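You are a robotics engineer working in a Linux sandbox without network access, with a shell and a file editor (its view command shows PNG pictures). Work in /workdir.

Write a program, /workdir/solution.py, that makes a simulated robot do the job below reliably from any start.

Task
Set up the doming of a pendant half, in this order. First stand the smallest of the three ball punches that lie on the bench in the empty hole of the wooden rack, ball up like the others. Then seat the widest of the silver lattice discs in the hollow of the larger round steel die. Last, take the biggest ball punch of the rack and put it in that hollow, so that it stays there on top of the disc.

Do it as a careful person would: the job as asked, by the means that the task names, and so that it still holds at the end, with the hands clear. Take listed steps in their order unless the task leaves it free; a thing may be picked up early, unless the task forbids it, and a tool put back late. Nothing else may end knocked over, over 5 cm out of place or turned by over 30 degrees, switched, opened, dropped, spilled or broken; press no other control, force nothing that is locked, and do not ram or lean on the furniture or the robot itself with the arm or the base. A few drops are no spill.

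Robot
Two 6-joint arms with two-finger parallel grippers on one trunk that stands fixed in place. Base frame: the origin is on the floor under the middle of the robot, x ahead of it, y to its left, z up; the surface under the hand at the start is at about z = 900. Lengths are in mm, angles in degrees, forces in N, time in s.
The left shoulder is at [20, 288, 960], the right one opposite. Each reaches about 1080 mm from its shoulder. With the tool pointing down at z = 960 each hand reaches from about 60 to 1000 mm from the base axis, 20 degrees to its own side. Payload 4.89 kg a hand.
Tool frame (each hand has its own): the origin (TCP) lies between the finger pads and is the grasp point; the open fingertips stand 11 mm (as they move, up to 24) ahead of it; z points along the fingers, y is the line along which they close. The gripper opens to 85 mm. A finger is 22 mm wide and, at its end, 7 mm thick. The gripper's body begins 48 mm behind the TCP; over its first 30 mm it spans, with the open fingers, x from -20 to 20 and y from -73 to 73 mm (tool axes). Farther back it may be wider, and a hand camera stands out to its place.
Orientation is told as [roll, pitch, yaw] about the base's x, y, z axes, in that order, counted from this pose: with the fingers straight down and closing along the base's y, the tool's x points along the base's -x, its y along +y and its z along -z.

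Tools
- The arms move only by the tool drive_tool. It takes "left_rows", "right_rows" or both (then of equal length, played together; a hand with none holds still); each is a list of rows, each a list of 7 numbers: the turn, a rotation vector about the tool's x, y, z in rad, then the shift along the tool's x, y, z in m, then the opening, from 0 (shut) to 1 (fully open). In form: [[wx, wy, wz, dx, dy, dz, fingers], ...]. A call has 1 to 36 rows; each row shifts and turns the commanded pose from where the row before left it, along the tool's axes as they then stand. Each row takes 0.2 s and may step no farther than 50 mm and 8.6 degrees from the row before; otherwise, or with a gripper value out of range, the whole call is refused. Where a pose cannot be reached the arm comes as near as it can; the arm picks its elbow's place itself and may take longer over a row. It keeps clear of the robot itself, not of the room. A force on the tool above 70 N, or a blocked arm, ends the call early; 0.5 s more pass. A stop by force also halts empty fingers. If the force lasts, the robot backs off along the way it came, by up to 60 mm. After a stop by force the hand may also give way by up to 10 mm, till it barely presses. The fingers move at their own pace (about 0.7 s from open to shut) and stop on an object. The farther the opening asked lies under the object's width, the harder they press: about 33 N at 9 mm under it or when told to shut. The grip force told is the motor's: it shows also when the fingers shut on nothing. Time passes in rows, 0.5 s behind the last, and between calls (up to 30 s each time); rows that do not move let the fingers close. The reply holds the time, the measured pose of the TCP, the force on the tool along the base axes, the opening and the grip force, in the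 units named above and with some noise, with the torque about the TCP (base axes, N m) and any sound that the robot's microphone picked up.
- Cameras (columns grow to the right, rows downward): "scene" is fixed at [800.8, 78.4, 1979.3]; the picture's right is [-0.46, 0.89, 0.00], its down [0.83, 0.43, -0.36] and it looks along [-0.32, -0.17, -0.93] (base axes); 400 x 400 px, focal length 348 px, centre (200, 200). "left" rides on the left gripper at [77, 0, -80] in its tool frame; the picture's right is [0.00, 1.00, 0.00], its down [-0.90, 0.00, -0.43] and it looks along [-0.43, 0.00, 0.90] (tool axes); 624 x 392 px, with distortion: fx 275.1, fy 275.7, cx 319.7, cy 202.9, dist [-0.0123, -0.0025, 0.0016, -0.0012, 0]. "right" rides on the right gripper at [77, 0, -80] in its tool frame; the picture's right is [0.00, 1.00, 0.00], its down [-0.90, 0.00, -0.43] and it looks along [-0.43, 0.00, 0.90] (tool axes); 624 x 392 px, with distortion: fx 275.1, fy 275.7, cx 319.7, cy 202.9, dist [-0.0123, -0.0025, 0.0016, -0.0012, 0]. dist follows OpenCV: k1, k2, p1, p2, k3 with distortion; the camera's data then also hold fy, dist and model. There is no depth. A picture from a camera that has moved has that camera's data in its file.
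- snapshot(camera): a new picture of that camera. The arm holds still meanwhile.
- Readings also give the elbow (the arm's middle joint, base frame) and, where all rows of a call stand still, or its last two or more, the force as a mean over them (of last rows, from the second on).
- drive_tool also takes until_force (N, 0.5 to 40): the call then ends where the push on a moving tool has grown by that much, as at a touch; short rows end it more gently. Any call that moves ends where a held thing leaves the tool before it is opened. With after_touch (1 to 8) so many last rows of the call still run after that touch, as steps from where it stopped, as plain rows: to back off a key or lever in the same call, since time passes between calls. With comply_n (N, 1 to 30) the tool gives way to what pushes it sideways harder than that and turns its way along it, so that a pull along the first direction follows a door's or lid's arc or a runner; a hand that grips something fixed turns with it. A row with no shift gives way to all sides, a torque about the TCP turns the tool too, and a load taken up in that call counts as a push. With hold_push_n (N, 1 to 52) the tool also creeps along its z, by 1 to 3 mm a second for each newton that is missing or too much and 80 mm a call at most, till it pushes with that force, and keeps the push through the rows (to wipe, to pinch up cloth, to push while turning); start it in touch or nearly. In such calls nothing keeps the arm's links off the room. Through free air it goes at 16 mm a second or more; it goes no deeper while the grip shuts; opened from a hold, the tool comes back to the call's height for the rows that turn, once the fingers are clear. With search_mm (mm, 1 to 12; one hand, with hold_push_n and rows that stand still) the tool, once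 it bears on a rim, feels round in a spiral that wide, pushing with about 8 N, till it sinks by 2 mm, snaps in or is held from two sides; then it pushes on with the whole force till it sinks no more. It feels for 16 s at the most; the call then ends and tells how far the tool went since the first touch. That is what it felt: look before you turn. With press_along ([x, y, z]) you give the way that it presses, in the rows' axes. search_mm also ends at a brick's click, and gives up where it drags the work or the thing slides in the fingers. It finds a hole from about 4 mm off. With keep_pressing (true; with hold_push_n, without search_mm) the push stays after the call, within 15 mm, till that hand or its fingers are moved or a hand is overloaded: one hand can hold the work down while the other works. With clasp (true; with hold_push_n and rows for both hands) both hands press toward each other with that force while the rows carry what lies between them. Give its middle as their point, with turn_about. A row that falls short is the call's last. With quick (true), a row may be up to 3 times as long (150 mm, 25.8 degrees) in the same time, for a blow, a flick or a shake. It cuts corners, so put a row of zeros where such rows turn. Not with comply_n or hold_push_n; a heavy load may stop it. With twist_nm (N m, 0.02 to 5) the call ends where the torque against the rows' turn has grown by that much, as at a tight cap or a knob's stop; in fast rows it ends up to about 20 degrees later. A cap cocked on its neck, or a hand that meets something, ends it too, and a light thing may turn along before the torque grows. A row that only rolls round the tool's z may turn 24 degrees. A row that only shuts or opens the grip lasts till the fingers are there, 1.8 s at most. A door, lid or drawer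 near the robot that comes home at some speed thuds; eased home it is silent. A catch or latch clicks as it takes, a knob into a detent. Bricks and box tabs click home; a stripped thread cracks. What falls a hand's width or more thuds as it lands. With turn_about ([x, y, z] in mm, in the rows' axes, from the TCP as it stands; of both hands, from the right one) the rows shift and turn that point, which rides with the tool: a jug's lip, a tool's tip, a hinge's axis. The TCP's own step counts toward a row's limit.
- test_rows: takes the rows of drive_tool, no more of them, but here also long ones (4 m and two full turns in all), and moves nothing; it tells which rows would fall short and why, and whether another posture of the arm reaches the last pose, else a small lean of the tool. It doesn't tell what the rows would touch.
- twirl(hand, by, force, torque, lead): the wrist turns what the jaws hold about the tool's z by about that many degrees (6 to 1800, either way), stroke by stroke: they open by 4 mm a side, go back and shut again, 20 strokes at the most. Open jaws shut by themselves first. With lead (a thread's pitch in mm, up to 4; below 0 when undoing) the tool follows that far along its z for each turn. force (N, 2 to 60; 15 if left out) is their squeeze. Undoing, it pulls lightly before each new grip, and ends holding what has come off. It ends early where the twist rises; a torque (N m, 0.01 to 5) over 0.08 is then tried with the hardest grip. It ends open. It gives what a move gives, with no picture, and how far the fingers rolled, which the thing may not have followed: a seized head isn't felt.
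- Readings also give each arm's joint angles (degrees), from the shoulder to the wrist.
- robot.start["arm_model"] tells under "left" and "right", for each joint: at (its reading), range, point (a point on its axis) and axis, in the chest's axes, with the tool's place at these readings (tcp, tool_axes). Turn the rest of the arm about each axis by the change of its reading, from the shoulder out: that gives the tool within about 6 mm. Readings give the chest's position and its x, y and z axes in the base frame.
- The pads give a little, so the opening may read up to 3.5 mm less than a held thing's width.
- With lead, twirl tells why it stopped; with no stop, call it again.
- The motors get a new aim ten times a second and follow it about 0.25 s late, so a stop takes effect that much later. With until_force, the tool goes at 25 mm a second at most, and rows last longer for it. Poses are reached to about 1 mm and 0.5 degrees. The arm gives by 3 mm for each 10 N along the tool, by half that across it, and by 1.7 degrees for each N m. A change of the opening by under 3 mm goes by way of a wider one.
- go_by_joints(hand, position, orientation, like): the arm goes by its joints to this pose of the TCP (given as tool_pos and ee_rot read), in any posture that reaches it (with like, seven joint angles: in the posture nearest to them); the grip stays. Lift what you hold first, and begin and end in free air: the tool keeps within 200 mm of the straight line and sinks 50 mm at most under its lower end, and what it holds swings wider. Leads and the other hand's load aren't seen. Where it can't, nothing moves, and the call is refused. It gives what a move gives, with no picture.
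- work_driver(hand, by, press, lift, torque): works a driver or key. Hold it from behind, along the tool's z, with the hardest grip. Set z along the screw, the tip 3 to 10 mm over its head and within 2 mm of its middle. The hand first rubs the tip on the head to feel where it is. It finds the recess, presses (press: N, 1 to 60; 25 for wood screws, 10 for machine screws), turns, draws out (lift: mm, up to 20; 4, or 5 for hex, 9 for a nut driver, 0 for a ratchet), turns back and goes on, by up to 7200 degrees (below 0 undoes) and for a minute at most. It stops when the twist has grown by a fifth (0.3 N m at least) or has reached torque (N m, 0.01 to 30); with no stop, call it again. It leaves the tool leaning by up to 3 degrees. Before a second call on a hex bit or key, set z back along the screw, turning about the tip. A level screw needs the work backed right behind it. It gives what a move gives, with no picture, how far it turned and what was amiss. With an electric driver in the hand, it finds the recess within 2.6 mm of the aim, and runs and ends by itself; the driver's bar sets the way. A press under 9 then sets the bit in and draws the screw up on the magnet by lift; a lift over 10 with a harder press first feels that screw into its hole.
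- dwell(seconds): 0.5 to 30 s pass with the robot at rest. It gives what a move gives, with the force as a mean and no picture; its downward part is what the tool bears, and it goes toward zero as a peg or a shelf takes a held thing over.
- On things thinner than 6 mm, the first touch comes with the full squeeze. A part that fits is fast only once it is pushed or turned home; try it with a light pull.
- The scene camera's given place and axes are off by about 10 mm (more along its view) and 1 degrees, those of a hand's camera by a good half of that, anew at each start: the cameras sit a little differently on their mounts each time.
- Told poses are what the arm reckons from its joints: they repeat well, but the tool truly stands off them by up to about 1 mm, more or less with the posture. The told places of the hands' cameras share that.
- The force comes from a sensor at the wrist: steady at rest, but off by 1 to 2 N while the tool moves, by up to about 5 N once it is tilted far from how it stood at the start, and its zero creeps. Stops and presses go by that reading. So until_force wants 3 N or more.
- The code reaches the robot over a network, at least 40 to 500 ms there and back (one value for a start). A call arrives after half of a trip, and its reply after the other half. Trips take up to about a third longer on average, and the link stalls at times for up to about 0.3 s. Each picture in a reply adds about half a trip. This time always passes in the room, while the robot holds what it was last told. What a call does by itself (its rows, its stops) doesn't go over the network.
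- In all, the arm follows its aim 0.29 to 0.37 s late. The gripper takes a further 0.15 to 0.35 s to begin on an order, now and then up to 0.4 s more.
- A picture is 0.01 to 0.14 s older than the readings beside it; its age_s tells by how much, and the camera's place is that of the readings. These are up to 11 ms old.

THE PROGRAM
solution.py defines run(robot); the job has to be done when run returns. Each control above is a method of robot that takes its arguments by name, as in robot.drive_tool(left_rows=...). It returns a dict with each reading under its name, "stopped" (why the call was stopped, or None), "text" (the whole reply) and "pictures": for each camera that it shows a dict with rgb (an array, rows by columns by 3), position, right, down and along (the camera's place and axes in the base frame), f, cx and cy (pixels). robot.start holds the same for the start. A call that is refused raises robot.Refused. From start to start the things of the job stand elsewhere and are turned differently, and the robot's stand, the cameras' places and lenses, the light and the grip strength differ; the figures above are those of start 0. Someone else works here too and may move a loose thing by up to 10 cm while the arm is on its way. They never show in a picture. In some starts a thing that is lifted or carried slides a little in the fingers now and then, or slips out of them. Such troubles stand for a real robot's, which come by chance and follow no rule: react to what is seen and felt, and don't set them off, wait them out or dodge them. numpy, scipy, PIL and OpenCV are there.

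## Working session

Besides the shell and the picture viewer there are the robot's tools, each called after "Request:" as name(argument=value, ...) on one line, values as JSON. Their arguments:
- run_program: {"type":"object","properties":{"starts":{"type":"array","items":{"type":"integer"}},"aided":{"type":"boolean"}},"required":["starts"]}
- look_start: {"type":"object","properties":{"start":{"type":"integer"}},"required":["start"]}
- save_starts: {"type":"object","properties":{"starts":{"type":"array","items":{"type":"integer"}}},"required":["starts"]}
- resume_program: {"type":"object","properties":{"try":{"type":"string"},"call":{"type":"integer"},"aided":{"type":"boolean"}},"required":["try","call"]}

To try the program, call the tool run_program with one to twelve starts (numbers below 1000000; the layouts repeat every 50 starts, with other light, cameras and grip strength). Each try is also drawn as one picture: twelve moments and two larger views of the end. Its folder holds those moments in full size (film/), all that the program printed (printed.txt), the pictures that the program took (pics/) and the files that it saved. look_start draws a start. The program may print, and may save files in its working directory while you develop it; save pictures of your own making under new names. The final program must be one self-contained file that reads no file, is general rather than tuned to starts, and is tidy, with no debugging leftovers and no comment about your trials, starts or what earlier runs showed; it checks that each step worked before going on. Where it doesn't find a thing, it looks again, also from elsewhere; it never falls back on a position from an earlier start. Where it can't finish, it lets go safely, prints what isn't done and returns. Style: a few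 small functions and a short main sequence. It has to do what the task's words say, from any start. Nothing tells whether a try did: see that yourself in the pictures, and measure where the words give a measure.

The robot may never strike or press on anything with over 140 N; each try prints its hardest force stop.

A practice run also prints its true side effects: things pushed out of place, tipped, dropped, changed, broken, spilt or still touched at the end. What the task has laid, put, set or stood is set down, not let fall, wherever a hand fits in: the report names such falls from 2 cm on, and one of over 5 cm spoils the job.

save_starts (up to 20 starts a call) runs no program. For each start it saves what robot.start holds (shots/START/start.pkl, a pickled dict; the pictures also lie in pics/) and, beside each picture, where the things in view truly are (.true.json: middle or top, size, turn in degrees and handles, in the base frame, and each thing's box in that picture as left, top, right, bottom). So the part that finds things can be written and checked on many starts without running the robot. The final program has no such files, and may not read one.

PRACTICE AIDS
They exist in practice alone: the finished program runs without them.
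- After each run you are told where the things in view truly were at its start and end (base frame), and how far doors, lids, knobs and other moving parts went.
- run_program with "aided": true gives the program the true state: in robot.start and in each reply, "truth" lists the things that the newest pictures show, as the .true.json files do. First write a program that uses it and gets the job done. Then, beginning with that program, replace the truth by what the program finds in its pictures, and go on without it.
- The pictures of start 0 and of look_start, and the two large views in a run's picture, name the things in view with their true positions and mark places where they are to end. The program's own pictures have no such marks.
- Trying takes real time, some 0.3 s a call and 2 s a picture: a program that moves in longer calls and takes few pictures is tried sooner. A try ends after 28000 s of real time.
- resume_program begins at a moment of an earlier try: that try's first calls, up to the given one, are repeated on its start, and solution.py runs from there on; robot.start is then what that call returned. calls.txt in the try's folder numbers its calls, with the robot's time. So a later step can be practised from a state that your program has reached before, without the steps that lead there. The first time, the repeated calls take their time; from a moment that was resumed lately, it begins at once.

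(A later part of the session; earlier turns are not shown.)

```bash
cd /workdir && ls && cat build.sh && cat parts/a_geometry.py parts/b_vision.py
```

```text
build.sh
dev
parts
pics
runs
shots
solution.py
start0
t1.py
t2.py
t3.py
t4.py
t5.py
t6.py
t7.py
t8.py
t9.py
tr.py
cd /workdir; cat parts/a_geometry.py parts/b_vision.py parts/c_hand.py parts/d_task.py > solution.py
[ "$1" = final ] || cat parts/spy.py >> solution.py
python -c "import ast;ast.parse(open('solution.py').read())"; wc -l solution.py
"""Sets up the doming of a pendant half, working from the two hand cameras.

Lengths are in mm and angles in degrees. A hand's orientation is a yaw and a tilt: with a
positive tilt the fingers point toward the yaw's heading and the camera hangs below them.
"""
from collections import namedtuple
from functools import partial

import cv2
import numpy as np
from scipy.ndimage import map_coordinates
from scipy.optimize import least_squares, minimize
from scipy.spatial.transform import Rotation

UP = np.array([0.0, 0.0, 1.0])
TCP = np.zeros(3)
CAMERA = np.array([77.0, 0.0, -80.0])
GAZE = np.array([-0.156, 0.0, 0.988])  # a line of sight that passes clear of the fingers
STRAIGHT_DOWN = -9  # the tilt that makes this line vertical
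GAZE_ASIDE = np.array([-0.143, 0.39, 0.91])  # one that also passes the big ball when it is held
FINGER_HALF_WIDTH = 11.0
FINGER_ROW = 230  # picture row where the fingers begin

SMALL_BALL, SMALL_SHAFT = 12.5, 7.2  # radii
BIG_BALL, BIG_SHAFT = 16.0, 7.8
GREY = 0.9  # only this much of a polished ball looks grey; its rim mirrors the wood
SHAFT_LENGTH = 78.0  # from the ball's centre to the tail
RACK_LENGTH, RACK_WIDTH, RACK_HEIGHT = 270.0, 60.0, 40.0
HOLE_RADIUS, HOLE_DEPTH, HOLE_PITCH = 7.2, 32.0, 52.0
RACKED_BALL_HEIGHT = RACK_HEIGHT - HOLE_DEPTH + SHAFT_LENGTH
DISC_RADIUS, DISC_HEIGHT = 21.0, 4.3
DIE_RADIUS, DIE_HEIGHT = 55.5, 74.0
HOLLOW_RADIUS = 31.7
SEAT_DEPTH, BALL_DEPTH = 23.0, 9.0  # under the die's top: the seated disc's rim, the centre of the ball on it


class Trouble(Exception):
    """A step went wrong and has to be begun again."""


# ---------------------------------------------------------------- geometry

def unit(vector):
    return vector / np.linalg.norm(vector)


def heading(yaw):
    return np.array([np.cos(np.radians(yaw)), np.sin(np.radians(yaw)), 0.0])


def bearing(vector):
    return np.degrees(np.arctan2(vector[1], vector[0]))


def apart(a, b):
    """Level distance between two points."""
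    return np.hypot(a[0] - b[0], a[1] - b[1])


def tool_axes(yaw, tilt, roll=0.0):
    turn = Rotation.from_euler("xyz", [roll, -tilt, yaw], degrees=True)
    return turn.as_matrix() @ np.diag([-1.0, 1.0, -1.0])


def fingertips(opening):
    """Middle of the fingers' ends in the tool frame; they advance as they shut."""
    return (np.sqrt(57.15**2 - (opening / 2 - 5.5) ** 2) - 32.5) * UP


def level_grid(centre, half, pitch):
    steps = np.arange(-half, half + pitch / 2, pitch)
    return centre + np.dstack([*np.meshgrid(steps, steps, indexing="ij"), np.zeros((len(steps),) * 2)])


def shaft_direction(yaw, rise):
    return np.sqrt(1 - (rise / SHAFT_LENGTH) ** 2) * heading(yaw) + rise / SHAFT_LENGTH * UP


# An outline is a pair of arrays: points on a thing's edge as seen from eye, and outward normals.

def circle_outline(radius, centre, yaw=0, eye=None, axis=UP):
    angles = np.linspace(0, 2 * np.pi, 48, endpoint=False)
    normals = np.c_[np.cos(angles), np.sin(angles)] @ np.linalg.svd(axis[None])[2][1:]
    return centre + radius * normals, normals


def ball_outline(radius, centre, yaw, eye):
    return circle_outline(GREY * radius, centre, axis=eye - centre)


def punch_outline(ball_radius, shaft_radius, ball, yaw, eye, rise=None):
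    """A punch with its shaft toward yaw: lying on the bench, or with its tail this far over the ball."""
    along = shaft_direction(yaw, shaft_radius - ball_radius if rise is None else rise)
    tail = ball + SHAFT_LENGTH * along
    sight = unit(tail - eye)
    side = unit(np.cross(along, sight))
    back = unit(np.cross(side, eye - ball))
    back *= -np.sign(back @ along)
    lip = np.cross(along, side)
    lip *= -np.sign((lip @ sight) * (along @ sight))
    arc, end = np.radians(np.linspace(-130, 130, 32)), np.radians(np.linspace(-50, 50, 10))
    round_ball = np.outer(np.cos(arc), back) + np.outer(np.sin(arc), side)
    round_tail = np.outer(np.cos(end), lip) + np.outer(np.sin(end), side)
    shaft, flank = np.linspace(ball + 1.3 * ball_radius * along, tail - 3 * along, 18), 0.93 * shaft_radius
    points = [ball + GREY * ball_radius * round_ball, shaft + flank * side, shaft - flank * side, tail + flank * round_tail]
    return np.vstack(points), np.vstack([round_ball, [side] * 18, [-side] * 18, [along] * 10])


def rack_outline(centre, yaw, eye):
    along, across = heading(yaw), heading(yaw + 90)
    points, normals = [], []
    for out, reach, run, length in ((across, RACK_WIDTH, along, RACK_LENGTH), (along, RACK_LENGTH, across, RACK_WIDTH)):
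        line = np.outer(np.arange(5, length, 5) - length / 2, run)
        for normal in (out, -out):
            points.append(centre + line + normal * reach / 2)
            normals.append([normal] * len(line))
    return np.vstack(points), np.vstack(normals)


# height: of the outline over the bench; layer: what rises by about `contrast` across it, going outward.
Shape = namedtuple("Shape", "name outline height layer contrast yaws", defaults=[[0]])
ANY_YAW = range(0, 360, 8)
SMALL_PUNCH = Shape("small punch", partial(punch_outline, SMALL_BALL, SMALL_SHAFT), SMALL_BALL, "warm", 0.3, ANY_YAW)
BIG_PUNCH = Shape("big punch", partial(punch_outline, BIG_BALL, BIG_SHAFT), BIG_BALL, "warm", 0.27, ANY_YAW)
RACK = Shape("rack", rack_outline, RACK_HEIGHT, "untan", 0.08, range(0, 180, 3))
HOLE = Shape("empty hole", partial(circle_outline, HOLE_RADIUS), RACK_HEIGHT, "light", 0.9)
SMALL_IN_RACK = Shape("small ball", partial(ball_outline, SMALL_BALL), RACKED_BALL_HEIGHT, "warm", 0.25)
BIG_IN_RACK = Shape("big ball", partial(ball_outline, BIG_BALL), RACKED_BALL_HEIGHT, "warm", 0.25)
DISC = Shape("lattice disc", partial(circle_outline, DISC_RADIUS), DISC_HEIGHT, "warm", 0.2)
DIE = Shape("large die", partial(circle_outline, HOLLOW_RADIUS), DIE_HEIGHT, "light", 0.7)
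SEATED_DISC = Shape("seated disc", partial(circle_outline, DISC_RADIUS), DIE_HEIGHT - SEAT_DEPTH, "gloom", 0.4)

Sighting = namedtuple("Sighting", "place yaw quality")
LIKELY, SURE = 0.55, 0.85  # qualities of a sighting

# What a hand holds: a point of it in the tool frame, that point's height and the hand's tilt
# when it lies on the bench, its width in the grip, and how far it may hang under the TCP.
Load = namedtuple("Load", "point height tilt width hang")


# ---------------------------------------------------------------- vision

class Camera:
    """A hand camera at the moment of a picture, corrected by how it sits on its mount."""

    def __init__(self, picture, mount):
        axes = Rotation.from_matrix(np.c_[picture["right"], picture["down"], picture["along"]])
        self.eye = np.asarray(picture["position"], float) + axes.apply(mount[3:6])
        self.axes = (axes * Rotation.from_rotvec(np.radians(mount[:3]))).as_matrix()
        self.focus = np.array([picture["f"], picture.get("fy", picture["f"])])
        self.centre = np.array([picture["cx"], picture["cy"]]) - 0.5
        self.lens = picture.get("dist", np.zeros(5))

    def distort(self, flat):
        k1, k2, p1, p2, k3 = self.lens
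        x, y = flat[..., 0], flat[..., 1]
        r = np.minimum(x * x + y * y, 4)
        gain = 1 + r * (k1 + r * (k2 + r * k3))
        return np.stack([x * gain + 2 * p1 * x * y + p2 * (r + 2 * x * x),
                         y * gain + 2 * p2 * x * y + p1 * (r + 2 * y * y)], -1)

    def pixels(self, points):
        seen = (points - self.eye) @ self.axes
        return self.distort(seen[..., :2] / np.maximum(seen[..., 2:], 1)) * self.focus + self.centre

    def on_level(self, pixels, z):
        """The points at height z that these pixels show."""
        flat = seen = (pixels - self.centre) / self.focus
        for _ in range(3):
            flat = flat + seen - self.distort(flat)
        rays = np.concatenate([flat, np.ones_like(flat[..., :1])], -1) @ self.axes.T
        return self.eye + rays * (z - self.eye[2]) / rays[..., 2:]


class View(Camera):
    """A picture as layers of log colour ratios, which shadows and exposure hardly change."""

    def __init__(self, picture, mount, bench):
        super().__init__(picture, mount)
        self.bench = bench
        rgb = cv2.GaussianBlur(picture["rgb"].astype(np.float32), (0, 0), 0.7) + 8
        red, green, blue = np.log(rgb).transpose(2, 0, 1)
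        light, redness = np.log(rgb.sum(2)), red - green
        smooth = cv2.GaussianBlur(np.dstack([redness, green - blue]), (0, 0), 1.3)
        rows, columns = np.indices(light.shape)
        fingers = (rows > FINGER_ROW) & (abs(columns - self.centre[0]) < 150 + 1.2 * (rows - FINGER_ROW))
        free = np.pad(~fingers[1:-1, 1:-1], 1)
        bare = (smooth[..., 0] > 0.25) & (smooth[..., 1] < 0.8 * smooth[..., 0])
        filled = cv2.morphologyEx(light, cv2.MORPH_CLOSE, cv2.getStructuringElement(cv2.MORPH_ELLIPSE, (11, 11)))
        self.layers = {"light": light, "gloom": -filled, "warm": red - blue, "bars": green - cv2.GaussianBlur(green, (0, 0), 2.5), "untan": 0.3 * redness - green + blue,
                       "free": free.astype(np.float32), "bench": (bare & free).astype(np.float32)}

    def sample(self, layer, points):
        pixels = self.pixels(points)
        return map_coordinates(self.layers[layer], [pixels[..., 1], pixels[..., 0]], order=1, mode="nearest")

    def edges(self, layer, outline, gap):
        """How much the layer rises across the outline at each of its points."""
        points, normals = outline
        inner, outer = self.sample(layer, np.array([points - gap * normals, points + gap * normals]))
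        return outer - inner

    def fit(self, layer, outline, guess, gaps=(3.5, 1.2)):
        """The numbers near guess for which outline(numbers) lies best on the picture's edges."""
        for gap in gaps:
            simplex = guess + np.vstack([np.zeros(len(guess)), gap * np.eye(len(guess))])
            guess = minimize(lambda numbers: -self.edges(layer, outline(numbers), gap).mean(), guess, method="Nelder-Mead",
                             options={"initial_simplex": simplex, "xatol": 0.05, "fatol": 1}).x
        return guess

    def refine(self, shape, place, yaw=0.0):
        """Fit a shape near a known place; the quality is 1 where its whole outline shows."""
        def outline(pose):
            return shape.outline(np.r_[pose[:2], self.bench + shape.height], pose[2] if len(pose) > 2 else yaw, self.eye)

        pose = self.fit(shape.layer, outline, np.r_[place[:2], [yaw] if len(shape.yaws) > 1 else []])
        gap = 0.8 + 1.2 * np.linalg.norm(self.eye - place) / self.focus[0]
        quality = np.clip(self.edges(shape.layer, outline(pose), gap) / shape.contrast, -1, 1).mean()
        return Sighting(np.r_[pose[:2], self.bench + shape.height], pose[2] if len(pose) > 2 else yaw, quality)

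    def search(self, shape, pitch=2.0):
        """All sightings of a shape in this picture, the clearest first."""
        z = self.bench + shape.height
        grid = level_grid(self.on_level(self.centre, z), 1.2 * (self.eye[2] - z), pitch)
        free = self.sample("free", grid) > 0.99
        image = self.sample(shape.layer, grid)
        scores = []
        for yaw in shape.yaws:
            points, normals = shape.outline(TCP, yaw, 1e4 * UP)
            half = int(abs(points).max() / pitch) + 4
            kernel = np.zeros((2 * half + 1,) * 2, np.float32)
            for gap in (-3, -1.5, 1.5, 3):
                cells = np.rint((points + gap * normals)[:, :2] / pitch).astype(int) + half
                np.add.at(kernel, tuple(cells.T), np.sign(gap) / 2 / len(points))
            scores.append(cv2.filter2D(image, -1, kernel) * free)
        best, which = np.max(scores, 0), np.argmax(scores, 0)
        peaks = np.argwhere((best == cv2.dilate(best, np.ones((21, 21)))) & (best > shape.contrast / 3))
        peaks = sorted(map(tuple, peaks), key=lambda cell: -best[cell])[:12]
        found = [self.refine(shape, grid[cell], shape.yaws[which[cell]]) for cell in peaks]
        return sorted((seen for seen in found if seen.quality >= LIKELY), key=lambda seen: -seen.quality)


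def lattice_sag(above, aslant, centre):
    """How far a lattice disc's middle lies under its rim, by parallax; 0 if it is no lattice."""
    patch = level_grid(centre, DISC_RADIUS, 0.7).reshape(-1, 3)
    patch = patch[np.linalg.norm(patch - centre, axis=1) < DISC_RADIUS - 1]
    outward = np.sum((patch - centre) ** 2, axis=1, keepdims=True) / DISC_RADIUS**2
    pattern, pixels = above.sample("bars", patch), above.pixels(patch)
    fits = []
    for middle in np.arange(-1, 10, 0.5):
        for rim in np.arange(-1, 8, 0.5):
            surface = above.on_level(pixels, above.bench + middle + (rim - middle) * outward)
            fits.append((np.corrcoef(pattern, aslant.sample("bars", surface))[0, 1], rim - middle))
    likeness, sag = max(fits)
    return sag if likeness > 0.5 else 0.0


def clearance(view, points, ignore=None):
    """How far each point lies from anything that is not bare bench, leaving out a disc at `ignore`."""
    pitch = 2.0
    grid = level_grid(np.r_[points.reshape(-1, 3).mean(0)[:2], view.bench], 400, pitch)
    taken = view.sample("bench", grid) < 0.5
    if ignore is not None:
        taken &= np.linalg.norm(grid - ignore, axis=2) > DISC_RADIUS + 5
    taken = cv2.morphologyEx(taken.astype(np.uint8), cv2.MORPH_OPEN, np.ones((3, 3)))
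    room = pitch * cv2.distanceTransform(1 - taken, cv2.DIST_L2, 5)
    return map_coordinates(room, np.moveaxis((points - grid[0, 0])[..., :2] / pitch, -1, 0), order=1)


def wood_grain(view, grid):
    """The bench's grain as seen from above, and where it shows."""
    bare = cv2.erode((view.sample("bench", grid) > 0.99).astype(np.float32), np.ones((7, 7)))
    light = view.sample("light", grid) * bare
    fine, coarse = (cv2.GaussianBlur(light, (0, 0), blur) / (cv2.GaussianBlur(bare, (0, 0), blur) + 1e-3) for blur in (1, 4))
    return np.clip(fine - coarse, -0.08, 0.08) * bare, bare


def grain_matches(first, second, grid, reach, half=20):
    """Pairs of bench points at which two grain images show the same patch of wood."""
    pairs = []
    for i in range(half + reach, len(grid) - half - reach, half):
        for j in range(half + reach, len(grid) - half - reach, half):
            patch = np.s_[i - half:i + half + 1, j - half:j + half + 1]
            if min(first[1][patch].mean(), second[1][patch].mean()) < 0.9:
                continue
            around = second[0][i - half - reach:i + half + reach + 1, j - half - reach:j + half + reach + 1]
            score = cv2.matchTemplate(around, first[0][patch], cv2.TM_CCOEFF_NORMED)
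            a, b = np.unravel_index(score.argmax(), score.shape)
            if score[a, b] < 0.5 or min(a, b) < 1 or max(a, b) >= 2 * reach:
                continue
            q = score[a - 1:a + 2, b - 1:b + 2].astype(float)
            skew = (q[2, 2] + q[0, 0] - q[0, 2] - q[2, 0]) / 4
            bend = -np.array([[q[2, 1] + q[0, 1] - 2 * q[1, 1], skew], [skew, q[1, 2] + q[1, 0] - 2 * q[1, 1]]])
            if np.linalg.eigvalsh(bend)[0] > 0.004:
                shift = np.array([a, b]) - reach + np.linalg.solve(bend, [q[2, 1] - q[0, 1], q[1, 2] - q[1, 0]]) / 2
                pairs.append([grid[i, j], grid[i, j] + [*shift, 0]])
    return np.reshape(pairs, (-1, 2, 3))


def solve_mount(pictures, centre):
    """The camera's mount error and the bench's height that make the grain agree in all pictures."""
    prior = np.r_[np.zeros(6), centre[2]]

    def misfit(guess, matches):
        cameras = [Camera(picture, guess) for picture in pictures]
        gaps = [cameras[i].on_level(a, guess[6]) - cameras[j].on_level(b, guess[6]) for i, j, a, b in matches]
        return np.r_[np.vstack(gaps)[:, :2].ravel(), (guess - prior) * [0.3, 0.3, 0.3, 0.03, 0.03, 0.03, 0.01]]

    guess = prior
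    for reach in (16, 4, 3):
        views = [View(picture, guess, guess[6]) for picture in pictures]
        grid = level_grid(np.r_[centre[:2], guess[6]], 200, 1.0)
        grains = [wood_grain(view, grid) for view in views]
        matches = []
        for i, j in zip(*np.triu_indices(len(views), 1)):
            pairs = grain_matches(grains[i], grains[j], grid, reach)
            matches.append((i, j, views[i].pixels(pairs[:, 0]), views[j].pixels(pairs[:, 1])))
        for loss in ("soft_l1", "cauchy"):
            guess = least_squares(misfit, guess, loss=loss, f_scale=0.5, args=(matches,)).x
    agreeing = np.count_nonzero(abs(misfit(guess, matches)) < 0.5)
    return guess[:6], guess[6], agreeing
```

```bash
cd /workdir && cat parts/c_hand.py
```

```text
# ---------------------------------------------------------------- a hand

class Hand:
    """One arm with its gripper and camera."""

    def __init__(self, robot, side):
        self.robot, self.side = robot, side
        self.outward = 1 if side == "left" else -1
        self.mount, self.bench = np.zeros(6), 900.0
        self.opening, self.load = 85.0, None
        self.last_seen = {}
        self.read(robot.start)

    def read(self, reply):
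        self.pos = np.array(reply[f"{self.side}_tool_pos"], float)
        self.joints = np.array(reply[f"{self.side}_joint angles"], float)
        self.width = reply[f"{self.side}_width"]
        roll, pitch, yaw = reply[f"{self.side}_ee_rot"]
        wound = self.outward * (self.joints[6] - self.joints[0])
        self.yaw, self.tilt = yaw + 360 * round((wound - yaw) / 360), -pitch
        self.axes = tool_axes(yaw, -pitch, roll)

    def at(self, point):
        """Where a point of the tool frame is."""
        return self.pos + self.axes @ point

    def in_tool(self, place):
        """A place between the shut fingers as a point of the tool frame."""
        return (place - self.pos) @ self.axes * [1, 0, 1]

    def reaches(self, goal, yaw, tilt, point=TCP):
        """Whether the joints allow this pose, with the upper arm clear of the bench's edge."""
        model = {key: np.array(value) for key, value in self.robot.start["arm_model"][self.side].items()}
        real = np.flatnonzero(model["axis"].any(axis=1))
        low, high = model["range"][real].T + [[3], [-3]]
        low[0], low[2] = -22, 15
        axes = tool_axes(yaw, tilt)
        target = goal - axes @ point - self.robot.start["chest position"]

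        def misfit(angles):
            pos, turned = model["tcp"], model["tool_axes"].T
            turns = Rotation.from_rotvec(model["axis"][real] * np.radians(angles - model["at"][real])[:, None])
            for turn, pivot in zip(turns.as_matrix()[::-1], model["point"][real][::-1]):
                pos, turned = pivot + turn @ (pos - pivot), turn @ turned
            return np.r_[pos - target, 200 * (turned - axes).ravel()]

        seed = np.r_[model["at"][real][:5], self.outward * yaw]
        solved = least_squares(misfit, np.clip(seed, low + 1, high - 1), bounds=(low, high), max_nfev=40)
        return solved.cost < 1 and abs(self.outward * (solved.x[5] - solved.x[0]) - yaw) < 120

    def first_reachable(self, goal, poses, point=TCP):
        """The first (yaw, tilt) in which the hand can bring this point to the goal."""
        for yaw, tilt in poses:
            if self.reaches(goal, yaw, tilt, point):
                return yaw, tilt
        raise Trouble(f"the {self.side} hand cannot reach {np.round(goal)}")

    def drive(self, rows, **options):
        """Run the rows; tell whether a touch that was asked for ended them."""
        for first in range(0, len(rows), 36):
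            reply = self.robot.drive_tool(**{f"{self.side}_rows": rows[first:first + 36]}, **options)
            self.read(reply)
            if self.load and self.width < self.load.width - 4:
                self.load = None
                raise Trouble("it slipped out of the fingers")
            if reply["stopped"] and not options:
                raise Trouble(reply["stopped"])
            if reply["stopped"]:
                return True
        return False

    def move(self, goal, yaw=None, tilt=None, point=TCP, step=40, turn=6, **options):
        """Bring a point of the tool frame to the goal in a straight line, in rows of this step and turn."""
        start = np.r_[self.at(point), self.yaw, self.tilt]
        end = np.r_[goal, self.yaw if yaw is None else yaw, self.tilt if tilt is None else tilt]
        count = int(max(np.linalg.norm((end - start)[:3]) / step, np.linalg.norm((end - start)[3:]) / turn)) + 1
        pos, axes, rows = self.pos, self.axes, []
        for pose in np.linspace(start, end, count + 1)[1:]:
            next_axes = tool_axes(*pose[3:])
            next_pos = pose[:3] - next_axes @ point
            spin, shift = Rotation.from_matrix(axes.T @ next_axes).as_rotvec(), (next_pos - pos) @ axes / 1000
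            rows.append(np.r_[spin, shift, self.opening / 85].tolist())
            pos, axes = next_pos, next_axes
        return self.drive(rows, **options)

    def feel(self, goal, point, step=1.0, force=3.5):
        """Move gently toward the goal; tell whether something was touched on the way."""
        return self.move(goal, point=point, step=step, until_force=force)

    def travel_height(self):
        return self.bench + 125 + (self.load.hang if self.load else 25)

    def rise(self):
        if self.pos[2] < self.travel_height() - 10:
            self.move(np.r_[self.pos[:2], self.travel_height()], step=25)

    def fly(self, goal, yaw, tilt, point=TCP):
        """Go to a pose over the top of everything that stands on the bench."""
        pos = goal - tool_axes(yaw, tilt) @ point
        self.rise()
        if pos[2] < self.travel_height() - 10:
            self.move(np.r_[pos[:2], self.travel_height()], yaw, tilt)
        self.move(pos, yaw, tilt, step=30)

    def park(self):
        self.fly(np.array([400, 320 * self.outward, self.bench + 250]), 0, 0)

    def grip(self, opening):
        self.opening = float(opening)
        self.drive([[0, 0, 0, 0, 0, 0, self.opening / 85]])

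    def take(self, load, opening=0):
        """Shut the fingers on a thing and make sure that it is in them."""
        self.grip(opening)
        if abs(self.width - load.width) > 2.5:
            raise Trouble(f"the grip closed on {self.width:.0f} mm, not {load.width:.0f} mm")
        self.load = load

    def release(self, opening, back=50):
        """Open the fingers and draw them straight back."""
        self.load = None
        self.grip(opening)
        self.move(self.at(-back * UP), step=10)

    def picture(self):
        self.read(self.robot.dwell(seconds=0.5))
        return self.robot.snapshot(camera=self.side)["pictures"][self.side]

    def look(self):
        return View(self.picture(), self.mount, self.bench)

    def inspect(self, place, distance, yaw=0, tilt=STRAIGHT_DOWN, gaze=GAZE):
        """Look at a place from this distance, as near to the given orientation as the arm allows."""
        point = CAMERA + distance * gaze
        poses = [(yaw + swing, tilt + lean) for lean in (0, 10, 20, 30) for swing in (0, 60 * self.outward)]
        self.fly(place, *self.first_reachable(place, poses, point), point)
        return self.look()

    def calibrate(self):
        """Find how the camera sits and how high the bench is, from several views of its grain."""
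        for x, y in ((430, 200), (400, 80), (500, 120)):
            centre, pictures = np.array([x, y * self.outward, self.bench]), []
            for yaw, tilt, distance in ((0, 0, 260), (60, 0, 260), (50, -25, 260), (0, -25, 320),
                                        (-50, -25, 260), (-60, 0, 260), (0, 25, 330), (0, 10, 220)):
                self.fly(centre, yaw, tilt, CAMERA + distance * GAZE)
                pictures.append(self.picture())
            mount, bench, agreeing = solve_mount(pictures, centre)
            if agreeing > 500:
                self.mount, self.bench = mount, bench
                return
        raise Trouble(f"the {self.side} camera could not be calibrated")
```

```bash
cd /workdir && cat parts/d_task.py parts/spy.py
```

```text
# ---------------------------------------------------------------- finding things

def viewpoints(hand, shape):
    """Places on the bench to look at, beginning where the thing was last seen."""
    places = [np.array([x, y * hand.outward, hand.bench]) for y in (230, 0, 380, -200) for x in (480, 640, 780, 340)]
    if shape.name not in hand.last_seen:
        return places
    last = np.r_[hand.last_seen[shape.name][:2], hand.bench]
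    return [last] + sorted(places, key=partial(apart, last))


def close_look(hand, shape, place, distance, gaze):
    """Look from right above a place until the thing stays where it was just seen."""
    for _ in range(4):
        view = hand.inspect(place, distance, gaze=gaze)
        found = [seen for seen in view.search(shape) if seen.quality >= SURE and apart(seen.place, place) < 130]
        if not found:
            break
        seen = max(found, key=lambda seen: seen.quality - apart(seen.place, place) / 1000)
        if apart(seen.place, place) < 15:
            return seen, view
        place = seen.place
    raise Trouble(f"no {shape.name} at {np.round(place)}")


def sightings(hand, shape, distance=220, gaze=GAZE):
    """Yield each thing of this shape with a close view of it, looking from one place after another."""
    tried = []
    for spot in viewpoints(hand, shape):
        try:
            hints = hand.inspect(spot, 340, gaze=gaze).search(shape)
        except Trouble:
            continue
        for hint in hints[:3]:
            if any(apart(hint.place, place) < 15 for place in tried):
                continue
            tried.append(hint.place)
            try:
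                yield close_look(hand, shape, hint.place, distance, gaze)
            except Trouble:
                continue


def find(hand, shape, distance=220, gaze=GAZE):
    for seen, view in sightings(hand, shape, distance, gaze):
        hand.last_seen[shape.name] = seen.place
        return seen, view
    raise Trouble(f"the {shape.name} is nowhere to be seen")


def confirm(hand, shape, seen):
    """Measure a thing once more from where the hand is now, in case it was moved."""
    again = hand.look().refine(shape, seen.place, seen.yaw)
    if again.quality < 0.75 or apart(again.place, seen.place) > 5:
        raise Trouble(f"the {shape.name} has been moved")
    return again


def read_rack(hand, *shapes):
    """The yaw that faces the rack, and for each shape the hole or ball of the rack most like it."""
    rack, view = find(hand, RACK, 280)
    holes = [rack.place + index * HOLE_PITCH * heading(rack.yaw) for index in range(-2, 3)]
    best = [max((view.refine(shape, hole) for hole in holes), key=lambda seen: seen.quality) for shape in shapes]
    return (rack.yaw % 180 - 90, *best)


def disc_yaws(view, disc, die):
    """Yaws for gripping the disc, those that leave the most room round fingers and camera first."""
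    yaws = np.arange(-150, 151, 10)
    ahead, beside = (np.array([heading(yaw + turn) for yaw in yaws]) for turn in (0, 90))
    fingers = [clearance(view, disc + side * 30 * beside, ignore=disc) - 13 for side in (1, -1)]
    knuckles = [clearance(view, disc + side * 50 * beside, ignore=disc) - 5 for side in (1, -1)]
    body = [np.linalg.norm((disc + offset - die)[:, :2], axis=1) - DIE_RADIUS - radius
            for offset, radius in ((-85 * ahead, 32), (50 * beside, 22), (-50 * beside, 22))]
    room = np.min(fingers + knuckles + body, axis=0)
    return yaws[np.argsort(abs(yaws) / 100 - np.minimum(room, 20))]


def find_disc(hand, die):
    """The widest lattice disc is the shallow dish; the others are flat or fully domed."""
    for disc, view in sightings(hand, DISC):
        yaws = disc_yaws(view, disc.place, die)
        if lattice_sag(view, hand.inspect(disc.place, 220, np.clip(yaws[0], -90, 90), 18), disc.place) > 1.5:
            hand.last_seen[DISC.name] = disc.place
            return disc, yaws
    raise Trouble("the dished lattice disc is nowhere to be seen")


# ---------------------------------------------------------------- picking up and putting down

def put_down(hand):
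    """Lay what the hand holds on a free stretch of bench that both hands reach; tell where."""
    load, best = hand.load, []
    for x, y in ((400, 50), (400, -120), (520, 0)):
        centre = np.array([x, y, hand.bench])
        spots = level_grid(centre, 120, 10).reshape(-1, 3)
        strips = spots[:, None] + np.outer(np.arange(-90, 111, 10), heading(90))
        room = clearance(hand.inspect(centre, 340), strips).min(axis=1)
        best.append(max(zip(np.minimum(room, 60) - np.linalg.norm(spots - centre, axis=1) / 50, spots.tolist())))
        if best[-1][0] > 40:
            break
    spot = max(best)[1] + load.height * UP
    hand.fly(spot + 40 * UP, -90, load.tilt, load.point)
    hand.feel(spot + 8 * UP, load.point, step=3) or hand.feel(spot - 10 * UP, load.point)
    hand.release(load.width + 18)
    return spot


def pick_punch(hand, shape, ball_radius, shaft_radius, grip_at, turn, tilt):
    """Grip a lying punch by its shaft, this far from the ball; give ball and tail in the tool frame."""
    punch, _ = find(hand, shape)
    tips = fingertips(2 * shaft_radius)
    lowest = hand.bench + 1.5 + FINGER_HALF_WIDTH * abs(np.sin(np.radians(tilt)))

    def grasp():
        return np.r_[(punch.place + grip_at * heading(punch.yaw))[:2], lowest]

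    wanted = (punch.yaw + turn + 180) % 360 - 180
    poses = [(wanted + miss + wind, tilt) for miss in (0, 5, -5, 10, -10) for wind in (0, 360, -360)]
    yaw, _ = hand.first_reachable(grasp(), poses, tips)
    hand.grip(2 * ball_radius + 8)
    hand.fly(grasp() + 60 * UP, yaw, tilt, tips)
    punch = confirm(hand, shape, punch)
    if hand.feel(grasp() + 8 * UP, tips, step=5) or hand.feel(grasp(), tips, step=2):
        raise Trouble(f"something is in the way at the {shape.name}")
    ball = hand.in_tool(punch.place)
    tail = hand.in_tool(punch.place + SHAFT_LENGTH * shaft_direction(punch.yaw, shaft_radius - ball_radius))
    hand.take(Load(ball, ball_radius, tilt, 2 * shaft_radius, 70))
    return ball, tail


def pick_disc(hand, die):
    """Pinch the disc by its rim with the fingertips right down on the bench."""
    disc, yaws = find_disc(hand, die)
    tips, tilt = fingertips(50), 5
    yaw, _ = hand.first_reachable(disc.place, [(yaw, tilt) for yaw in yaws[:8]], tips)
    hand.grip(50)
    hand.fly(disc.place + 50 * UP, yaw, tilt, tips)
    foot = np.r_[confirm(hand, DISC, disc).place[:2], hand.bench]
    hand.feel(foot + 7 * UP, tips, step=5) or hand.feel(foot - 4 * UP, tips, step=0.6, force=3)
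    if hand.at(tips)[2] > hand.bench + 3.5:
        raise Trouble("something is in the way at the disc")
    hand.move(hand.pos + 1.5 * UP)
    hand.take(Load(hand.in_tool(foot), 0, tilt, 2 * DISC_RADIUS - 1.3, 25), opening=32)


# ---------------------------------------------------------------- the steps and their checks

def stand_small_punch(hand):
    ball, tail = pick_punch(hand, SMALL_PUNCH, SMALL_BALL, SMALL_SHAFT, grip_at=32, turn=180, tilt=-36)
    yaw, hole = read_rack(hand, HOLE)
    hole = hand.inspect(hole.place, 220, yaw).refine(HOLE, hole.place)
    if hole.quality < SURE:
        raise Trouble("the rack shows no empty hole")
    shaft = unit(tail - ball)
    upright = np.degrees(np.arctan2(shaft[0], shaft[2]))
    hand.fly(hole.place + 15 * UP, yaw, upright, tail)
    hand.feel(hole.place + 5 * UP, tail, step=2) or hand.move(
        hole.place - (HOLE_DEPTH + 4) * UP, yaw, upright, tail, step=1.2, until_force=4)
    if hand.at(tail)[2] > hole.place[2] - 20:
        hand.drive([[0] * 7] * 10, hold_push_n=8, search_mm=6, press_along=shaft.tolist())
    if hand.at(tail)[2] > hole.place[2] - 12:
        raise Trouble("the small punch does not go into the hole")
    hand.release(2 * SMALL_BALL + 7, back=60)


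def small_punch_stands(hand):
    _, hole, ball = read_rack(hand, HOLE, SMALL_IN_RACK)
    return hole.quality < SURE <= ball.quality


def seat_disc(hand):
    pick_disc(hand, find(hand, DIE)[0].place)
    foot, die = hand.load.point, find(hand, DIE)[0]
    leans = [(0, tilt) for tilt in range(hand.load.tilt, 25, 3)]
    hand.fly(die.place + 35 * UP, *hand.first_reachable(die.place + 100 * UP, leans, foot), foot)
    top = confirm(hand, DIE, die).place
    hand.move(top + 10 * UP, *hand.first_reachable(top + 10 * UP, leans, foot), foot, step=10)
    hand.feel(top - 25 * UP, foot, step=0.8, force=3)
    if hand.at(foot)[2] > top[2] - 2:
        raise Trouble("the disc does not go into the hollow")
    hand.release(2 * DISC_RADIUS + 2)


def lattice_in_hollow(view, die):
    disc = view.refine(SEATED_DISC, die.place)
    bars = view.sample("bars", level_grid(disc.place, 12, 0.7)).std()
    print("DBG seated", round(disc.quality, 2), round(bars, 3), round(apart(disc.place, die.place), 1))
    return disc.quality > LIKELY and bars > 0.15 and apart(disc.place, die.place) < 10


def disc_is_seated(hand):
    die, view = find(hand, DIE)
    return lattice_in_hollow(view, die)


def lay_out_big_punch(hand, other):
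    """The rack offers only the ball, so the punch is laid down for the other hand to take by its shaft."""
    yaw, ball = read_rack(hand, BIG_IN_RACK)
    if ball.quality < SURE:
        raise Trouble("the big ball does not show in the rack")
    pads = fingertips(2 * BIG_BALL) - 12 * UP
    hand.grip(2 * BIG_BALL + 18)
    hand.fly(ball.place, yaw, -50, pads + 60 * UP)
    centre = confirm(hand, BIG_IN_RACK, ball).place
    if hand.feel(centre, pads, step=5, force=5):
        raise Trouble("something is in the way at the big ball")
    hand.take(Load(pads, BIG_BALL, 34, 2 * BIG_BALL, 90))
    if hand.feel(centre + (HOLE_DEPTH + 12) * UP, pads, step=5, force=10):
        hand.feel(centre, pads)
        hand.release(2 * BIG_BALL + 18)
        raise Trouble("the big punch sticks in the rack")
    other.last_seen[BIG_PUNCH.name] = centre
    other.last_seen[BIG_PUNCH.name] = put_down(hand)


def big_punch_is_out(hand):
    _, ball = read_rack(hand, BIG_IN_RACK)
    return ball.quality < SURE


def rest_big_punch(hand):
    """Set the ball on the disc, then lean the shaft over until the hollow's rim bears it."""
    ball, _ = pick_punch(hand, BIG_PUNCH, BIG_BALL, BIG_SHAFT, grip_at=55, turn=0, tilt=0)
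    die, view = find(hand, DIE, gaze=GAZE_ASIDE)
    yaw, tilt = hand.first_reachable(die.place + 100 * UP, [(yaw, 42) for yaw in (-45, 45, 0, -90)], ball)
    seat = die.place - 4 * heading(yaw) - BALL_DEPTH * UP
    hand.fly(seat + 55 * UP, yaw, tilt, ball)
    hand.feel(seat + 10 * UP, ball, step=4) or hand.feel(seat - 10 * UP, ball, step=0.8, force=3)
    print("DBG ball", (hand.at(ball) - seat).round(1))
    if hand.at(ball)[2] > seat[2] + 18:
        raise Trouble("the big ball does not go into the hollow")
    hand.move(hand.at(ball), yaw, 24, ball, turn=0.5, until_force=3)
    hand.release(2 * BIG_BALL + 4)


def big_punch_rests(hand):
    die, view = find(hand, DIE)
    ball = die.place - BALL_DEPTH * UP
    outlines = [punch_outline(BIG_BALL, BIG_SHAFT, ball - back * heading(yaw), yaw, view.eye, rise=36)
                for yaw in range(0, 360, 3) for back in (-3, 0, 3, 6)]
    best = max(np.median(abs(view.edges("light", outline, 2))[32:]) for outline in outlines)
    print("DBG rests", round(best, 2))
    return best > 0.25


# ---------------------------------------------------------------- the job

def let_go(hand):
    """Free the hand after a mishap, setting down whatever it still holds."""
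    try:
        if hand.load:
            put_down(hand)
    except Trouble as trouble:
        print(f"While putting down: {trouble}")
    if hand.load:
        hand.feel(hand.pos - 300 * UP, TCP, step=3)
    hand.release(min(max(hand.width + 15, hand.opening), 85), back=15)


def achieve(hand, step, check, tries=5):
    """Do a step, again if need be, until its check sees that it is done."""
    for _ in range(tries):
        try:
            step(hand)
        except (Trouble, hand.robot.Refused) as trouble:
            print(f"Starting over: {trouble}")
            let_go(hand)
        if check(hand):
            return True
    return False


def run(robot):
    left, right = Hand(robot, "left"), Hand(robot, "right")
    steps = [("stand the small punch in the rack", left, stand_small_punch, small_punch_stands),
             ("seat the disc in the die", right, seat_disc, disc_is_seated),
             ("take the big punch from the rack", left, partial(lay_out_big_punch, other=right), big_punch_is_out),
             ("rest the big punch on the disc", right, rest_big_punch, big_punch_rests)]
    try:
        for hand in (left, right):
            hand.calibrate()
            hand.park()
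        while steps:
            _, hand, step, check = steps[0]
            done = achieve(hand, step, check)
            hand.park()
            if not done:
                break
            steps.pop(0)
    except (Trouble, robot.Refused) as trouble:
        print(f"Giving up: {trouble}")
    print("Not done: " + "; ".join(name for name, *_ in steps) if steps else "The doming is set up.")


# ---- development only: records every picture with the readings and the truth
import pickle as _pickle
class Spy:
    def __init__(s, robot):
        s._r = robot; s.start = robot.start; s.Refused = robot.Refused; s.items = []; s.last = robot.start; s.tag = ''; s.n = 0
        s.truth = {t['name']: t for t in robot.start.get('truth') or []}
    def __getattr__(s, name):
        f = getattr(s._r, name)
        def call(**k):
            r = f(**k); s.n += 1
            if name == 'snapshot':
                import sys
                fr = sys._getframe(1); names = []
                while fr and fr.f_code.co_name != 'run' and len(names) < 8: names.append(fr.f_code.co_name); fr = fr.f_back
                tr = {t['name']: t for t in r.get('truth') or []}; s.truth.update(tr)
                pic = dict(r['pictures'][k['camera']])
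                s.items.append(dict(tag=s.tag or '<'.join(names[1:4]), call=s.n, side=k['camera'], pic=pic, truth=tr,
                                    r={a: b for a, b in s.last.items() if a not in ('pictures', 'truth')}))
                s.tag = ''
            elif 'left_tool_pos' in r:
                s.last = r
                if r.get('stopped') and 'as much as was asked' not in r['stopped']: print('   [call %d t %.0f] stopped:' % (s.n, r['time']), r['stopped'][:150])
                for line in r['text'].split('\n'):
                    if 'sound' in line or 'heard' in line: print('   [call %d]' % s.n, line)
            return r
        return call
_run = run
def run(robot):
    import contextlib
    spy = Spy(robot)
    try:
        with open('dbg.txt', 'w') as f, contextlib.redirect_stdout(f): _run(spy)
    finally:
        _pickle.dump(spy.items, open('log.pkl', 'wb')); print('calls', spy.n, 'pictures', len(spy.items), 'time', spy.last['time'])
```

Request:
run_program(starts=[5,6], aided=true)

```text
start 5: the program ran to its end; ended at 293 s after 178 calls; force stops 0; side effects: none; picture: runs/011_start5/film.png
truly, at the start (base frame, mm): small ball punch middle [380.0, 150.0, 910.0], turned -90.0 degrees; second rack hole top [510.0, 318.0, 908.0], turned -90.0 degrees; part-formed pendant half middle [573.0, -180.0, 902.0], turned 45.0 degrees; large doming die hollow top [800.0, -200.0, 943.0], turned -90.0 degrees; medium ball punch middle [510.0, 266.0, 955.0], turned -90.0 degrees; large doming die middle [800.0, -200.0, 937.0], turned -90.0 degrees; smaller ball punch middle [510.0, 370.0, 952.0], turned -90.0 degrees; medium doming die middle [510.0, 70.0, 926.0], turned -90.0 degrees; slim ball punch middle [510.0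, 422.0, 951.0], turned -90.0 degrees; punch rack middle [510.0, 370.0, 920.0], turned -90.0 degrees; rawhide mallet middle [664.0, 380.0, 914.0], turned -82.0 degrees; smallest ball punch middle [510.0, 474.0, 950.0], turned -90.0 degrees; abrasive sheet middle [742.0, 93.0, 900.0], its own corners [[602.0, 208.0, 900.0], [602.0, -22.0, 901.0], [882.0, -22.0, 901.0], [882.0, 208.0, 900.0]], 100% lying open; steel bench block middle [775.0, 300.0, 910.0], turned -84.0 degrees; fineness stamp middle [760.0, 389.0, 903.0], turned -84.0 degrees; kitchen scale tare button middle [783.0, 448.0, 919.0], slid to -0.0 (shut 0.0, open 2.0)
truly, at the end (base frame, mm): small ball punch middle [511.0, 319.0, 953.0], turned 179.0 degrees; second rack hole top [510.0, 318.0, 908.0], turned -90.0 degrees; part-formed pendant half middle [573.0, -180.0, 902.0], turned 45.0 degrees; large doming die hollow top [800.0, -200.0, 943.0], turned -90.0 degrees; medium ball punch middle [510.0, 266.0, 955.0], turned -90.0 degrees; large doming die middle [800.0, -200.0, 937.0], turned -90.0 degrees; smaller ball punch middle [510.0, 370.0, 952.0], turned -90.0 degrees; slim ball punch middle [510.0, 422.0, 951.0], turned -90.0 degrees; punch rack middle [510.0, 370.0, 920.0], turned -90.0 degrees; smallest ball punch middle [510.0, 474.0, 950.0], turned -90.0 degrees; medium doming die middle [510.0, 70.0, 926.0], turned -90.0 degrees; rawhide mallet middle [664.0, 380.0, 914.0], turned -82.0 degrees; abrasive sheet middle [742.0, 93.0, 900.0], its own corners [[602.0, 208.0, 900.0], [602.0, -22.0, 901.0], [882.0, -22.0, 901.0], [882.0, 208.0, 900.0]], 100% lying open; fineness stamp middle [760.0, 389.0, 903.0], turned -84.0 degrees; steel bench block middle [775.0, 300.0, 910.0], turned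 -84.0 degrees
truly, parts that move: kitchen scale tare button slides from 0 (shut) to 2 (open) mm: -0 at the start, -0 to -0 on the way, -0 at the end; chain-nose pliers handle turns from 0 (shut) to 28 (open) degrees: 0 at the start, 0 to 0 on the way, 0 at the end
calls 178 pictures 51 time 292.4

start 6: the program crashed; ended at 242 s after 164 calls; force stops 0; side effects: none; picture: runs/011_start6/film.png
truly, at the start (base frame, mm): small ball punch middle [480.0, 100.0, 910.0], turned -90.0 degrees; second rack hole top [610.0, 268.0, 908.0], turned -90.0 degrees; part-formed pendant half middle [544.0, -127.0, 902.0], turned -71.0 degrees; large doming die hollow top [675.0, -256.0, 943.0], turned -180.0 degrees; medium ball punch middle [610.0, 216.0, 955.0], turned -90.0 degrees; large doming die middle [675.0, -256.0, 937.0], turned -180.0 degrees; medium doming die middle [610.0, 20.0, 926.0], turned -90.0 degrees; binding wire spool middle [610.0, -475.0, 925.0], turned -90.0 degrees; chain-nose pliers handle middle [786.0, -195.0, 904.0], turned to 0.0 degrees (shut 0.0, open 28.0); blued steel bar middle [786.0, -142.0, 907.0], turned 89.0 degrees; chain-nose pliers middle [814.0, -196.0, 905.0], turned -76.0 degrees; swage block middle [832.0, -121.0, 926.0], turned 173.0 degrees; smaller ball punch middle [610.0, 320.0, 952.0], turned -90.0 degrees; finished pendant half middle [832.0, -319.0, 904.0], turned -80.0 degrees
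truly, at the end (base frame, mm): small ball punch middle [610.0, 268.0, 953.0], turned -175.0 degrees; second rack hole top [610.0, 268.0, 908.0], turned -90.0 degrees; part-formed pendant half middle [588.0, -159.0, 902.0], turned -56.0 degrees; large doming die hollow top [675.0, -256.0, 943.0], turned -180.0 degrees; medium ball punch middle [610.0, 216.0, 955.0], turned -90.0 degrees; large doming die middle [675.0, -256.0, 937.0], turned -180.0 degrees; chain-nose pliers handle middle [786.0, -195.0, 904.0], turned to 0.0 degrees (shut 0.0, open 28.0); chain-nose pliers middle [814.0, -196.0, 905.0], turned -76.0 degrees; finished pendant half middle [832.0, -319.0, 904.0], turned -80.0 degrees; blued steel bar middle [786.0, -142.0, 907.0], turned 89.0 degrees; swage block middle [832.0, -121.0, 926.0], turned 173.0 degrees; smaller ball punch middle [610.0, 320.0, 952.0], turned -90.0 degrees; large ball punch middle [939.0, -317.0, 916.0], turned -41.0 degrees; slim ball punch middle [610.0, 372.0, 951.0], turned -90.0 degrees; largest ball punch middle [923.0, -119.0, 925.0], turned -27.0 degrees; smallest ball punch middle [610.0, 424.0, 950.0], turned -90.0 degrees
truly, parts that move: chain-nose pliers handle turns from 0 (shut) to 28 (open) degrees: 0 at the start, 0 to 0 on the way, 0 at the end; kitchen scale tare button slides from 0 (shut) to 2 (open) mm: -0 at the start, -0 to -0 on the way, -0 at the end
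calls 164 pictures 42 time 241.3
Traceback (most recent call last):
  File "solution.py", line 803, in run
    with open('dbg.txt', 'w') as f, contextlib.redirect_stdout(f): _run(spy)
                                                                   ~~~~^^^^^
  File "solution.py", line 762, in run
    done = achieve(hand, step, check)
  File "solution.py", line 741, in achieve
    step(hand)
    ~~~~^^^^^^
  File "solution.py", line 651, in seat_disc
    leans = [(0, tilt) for tilt in range(hand.load.tilt, 25, 3)]
                                         ^^^^^^^^^^^^^^
AttributeError: 'NoneType' object has no attribute 'tilt'
```

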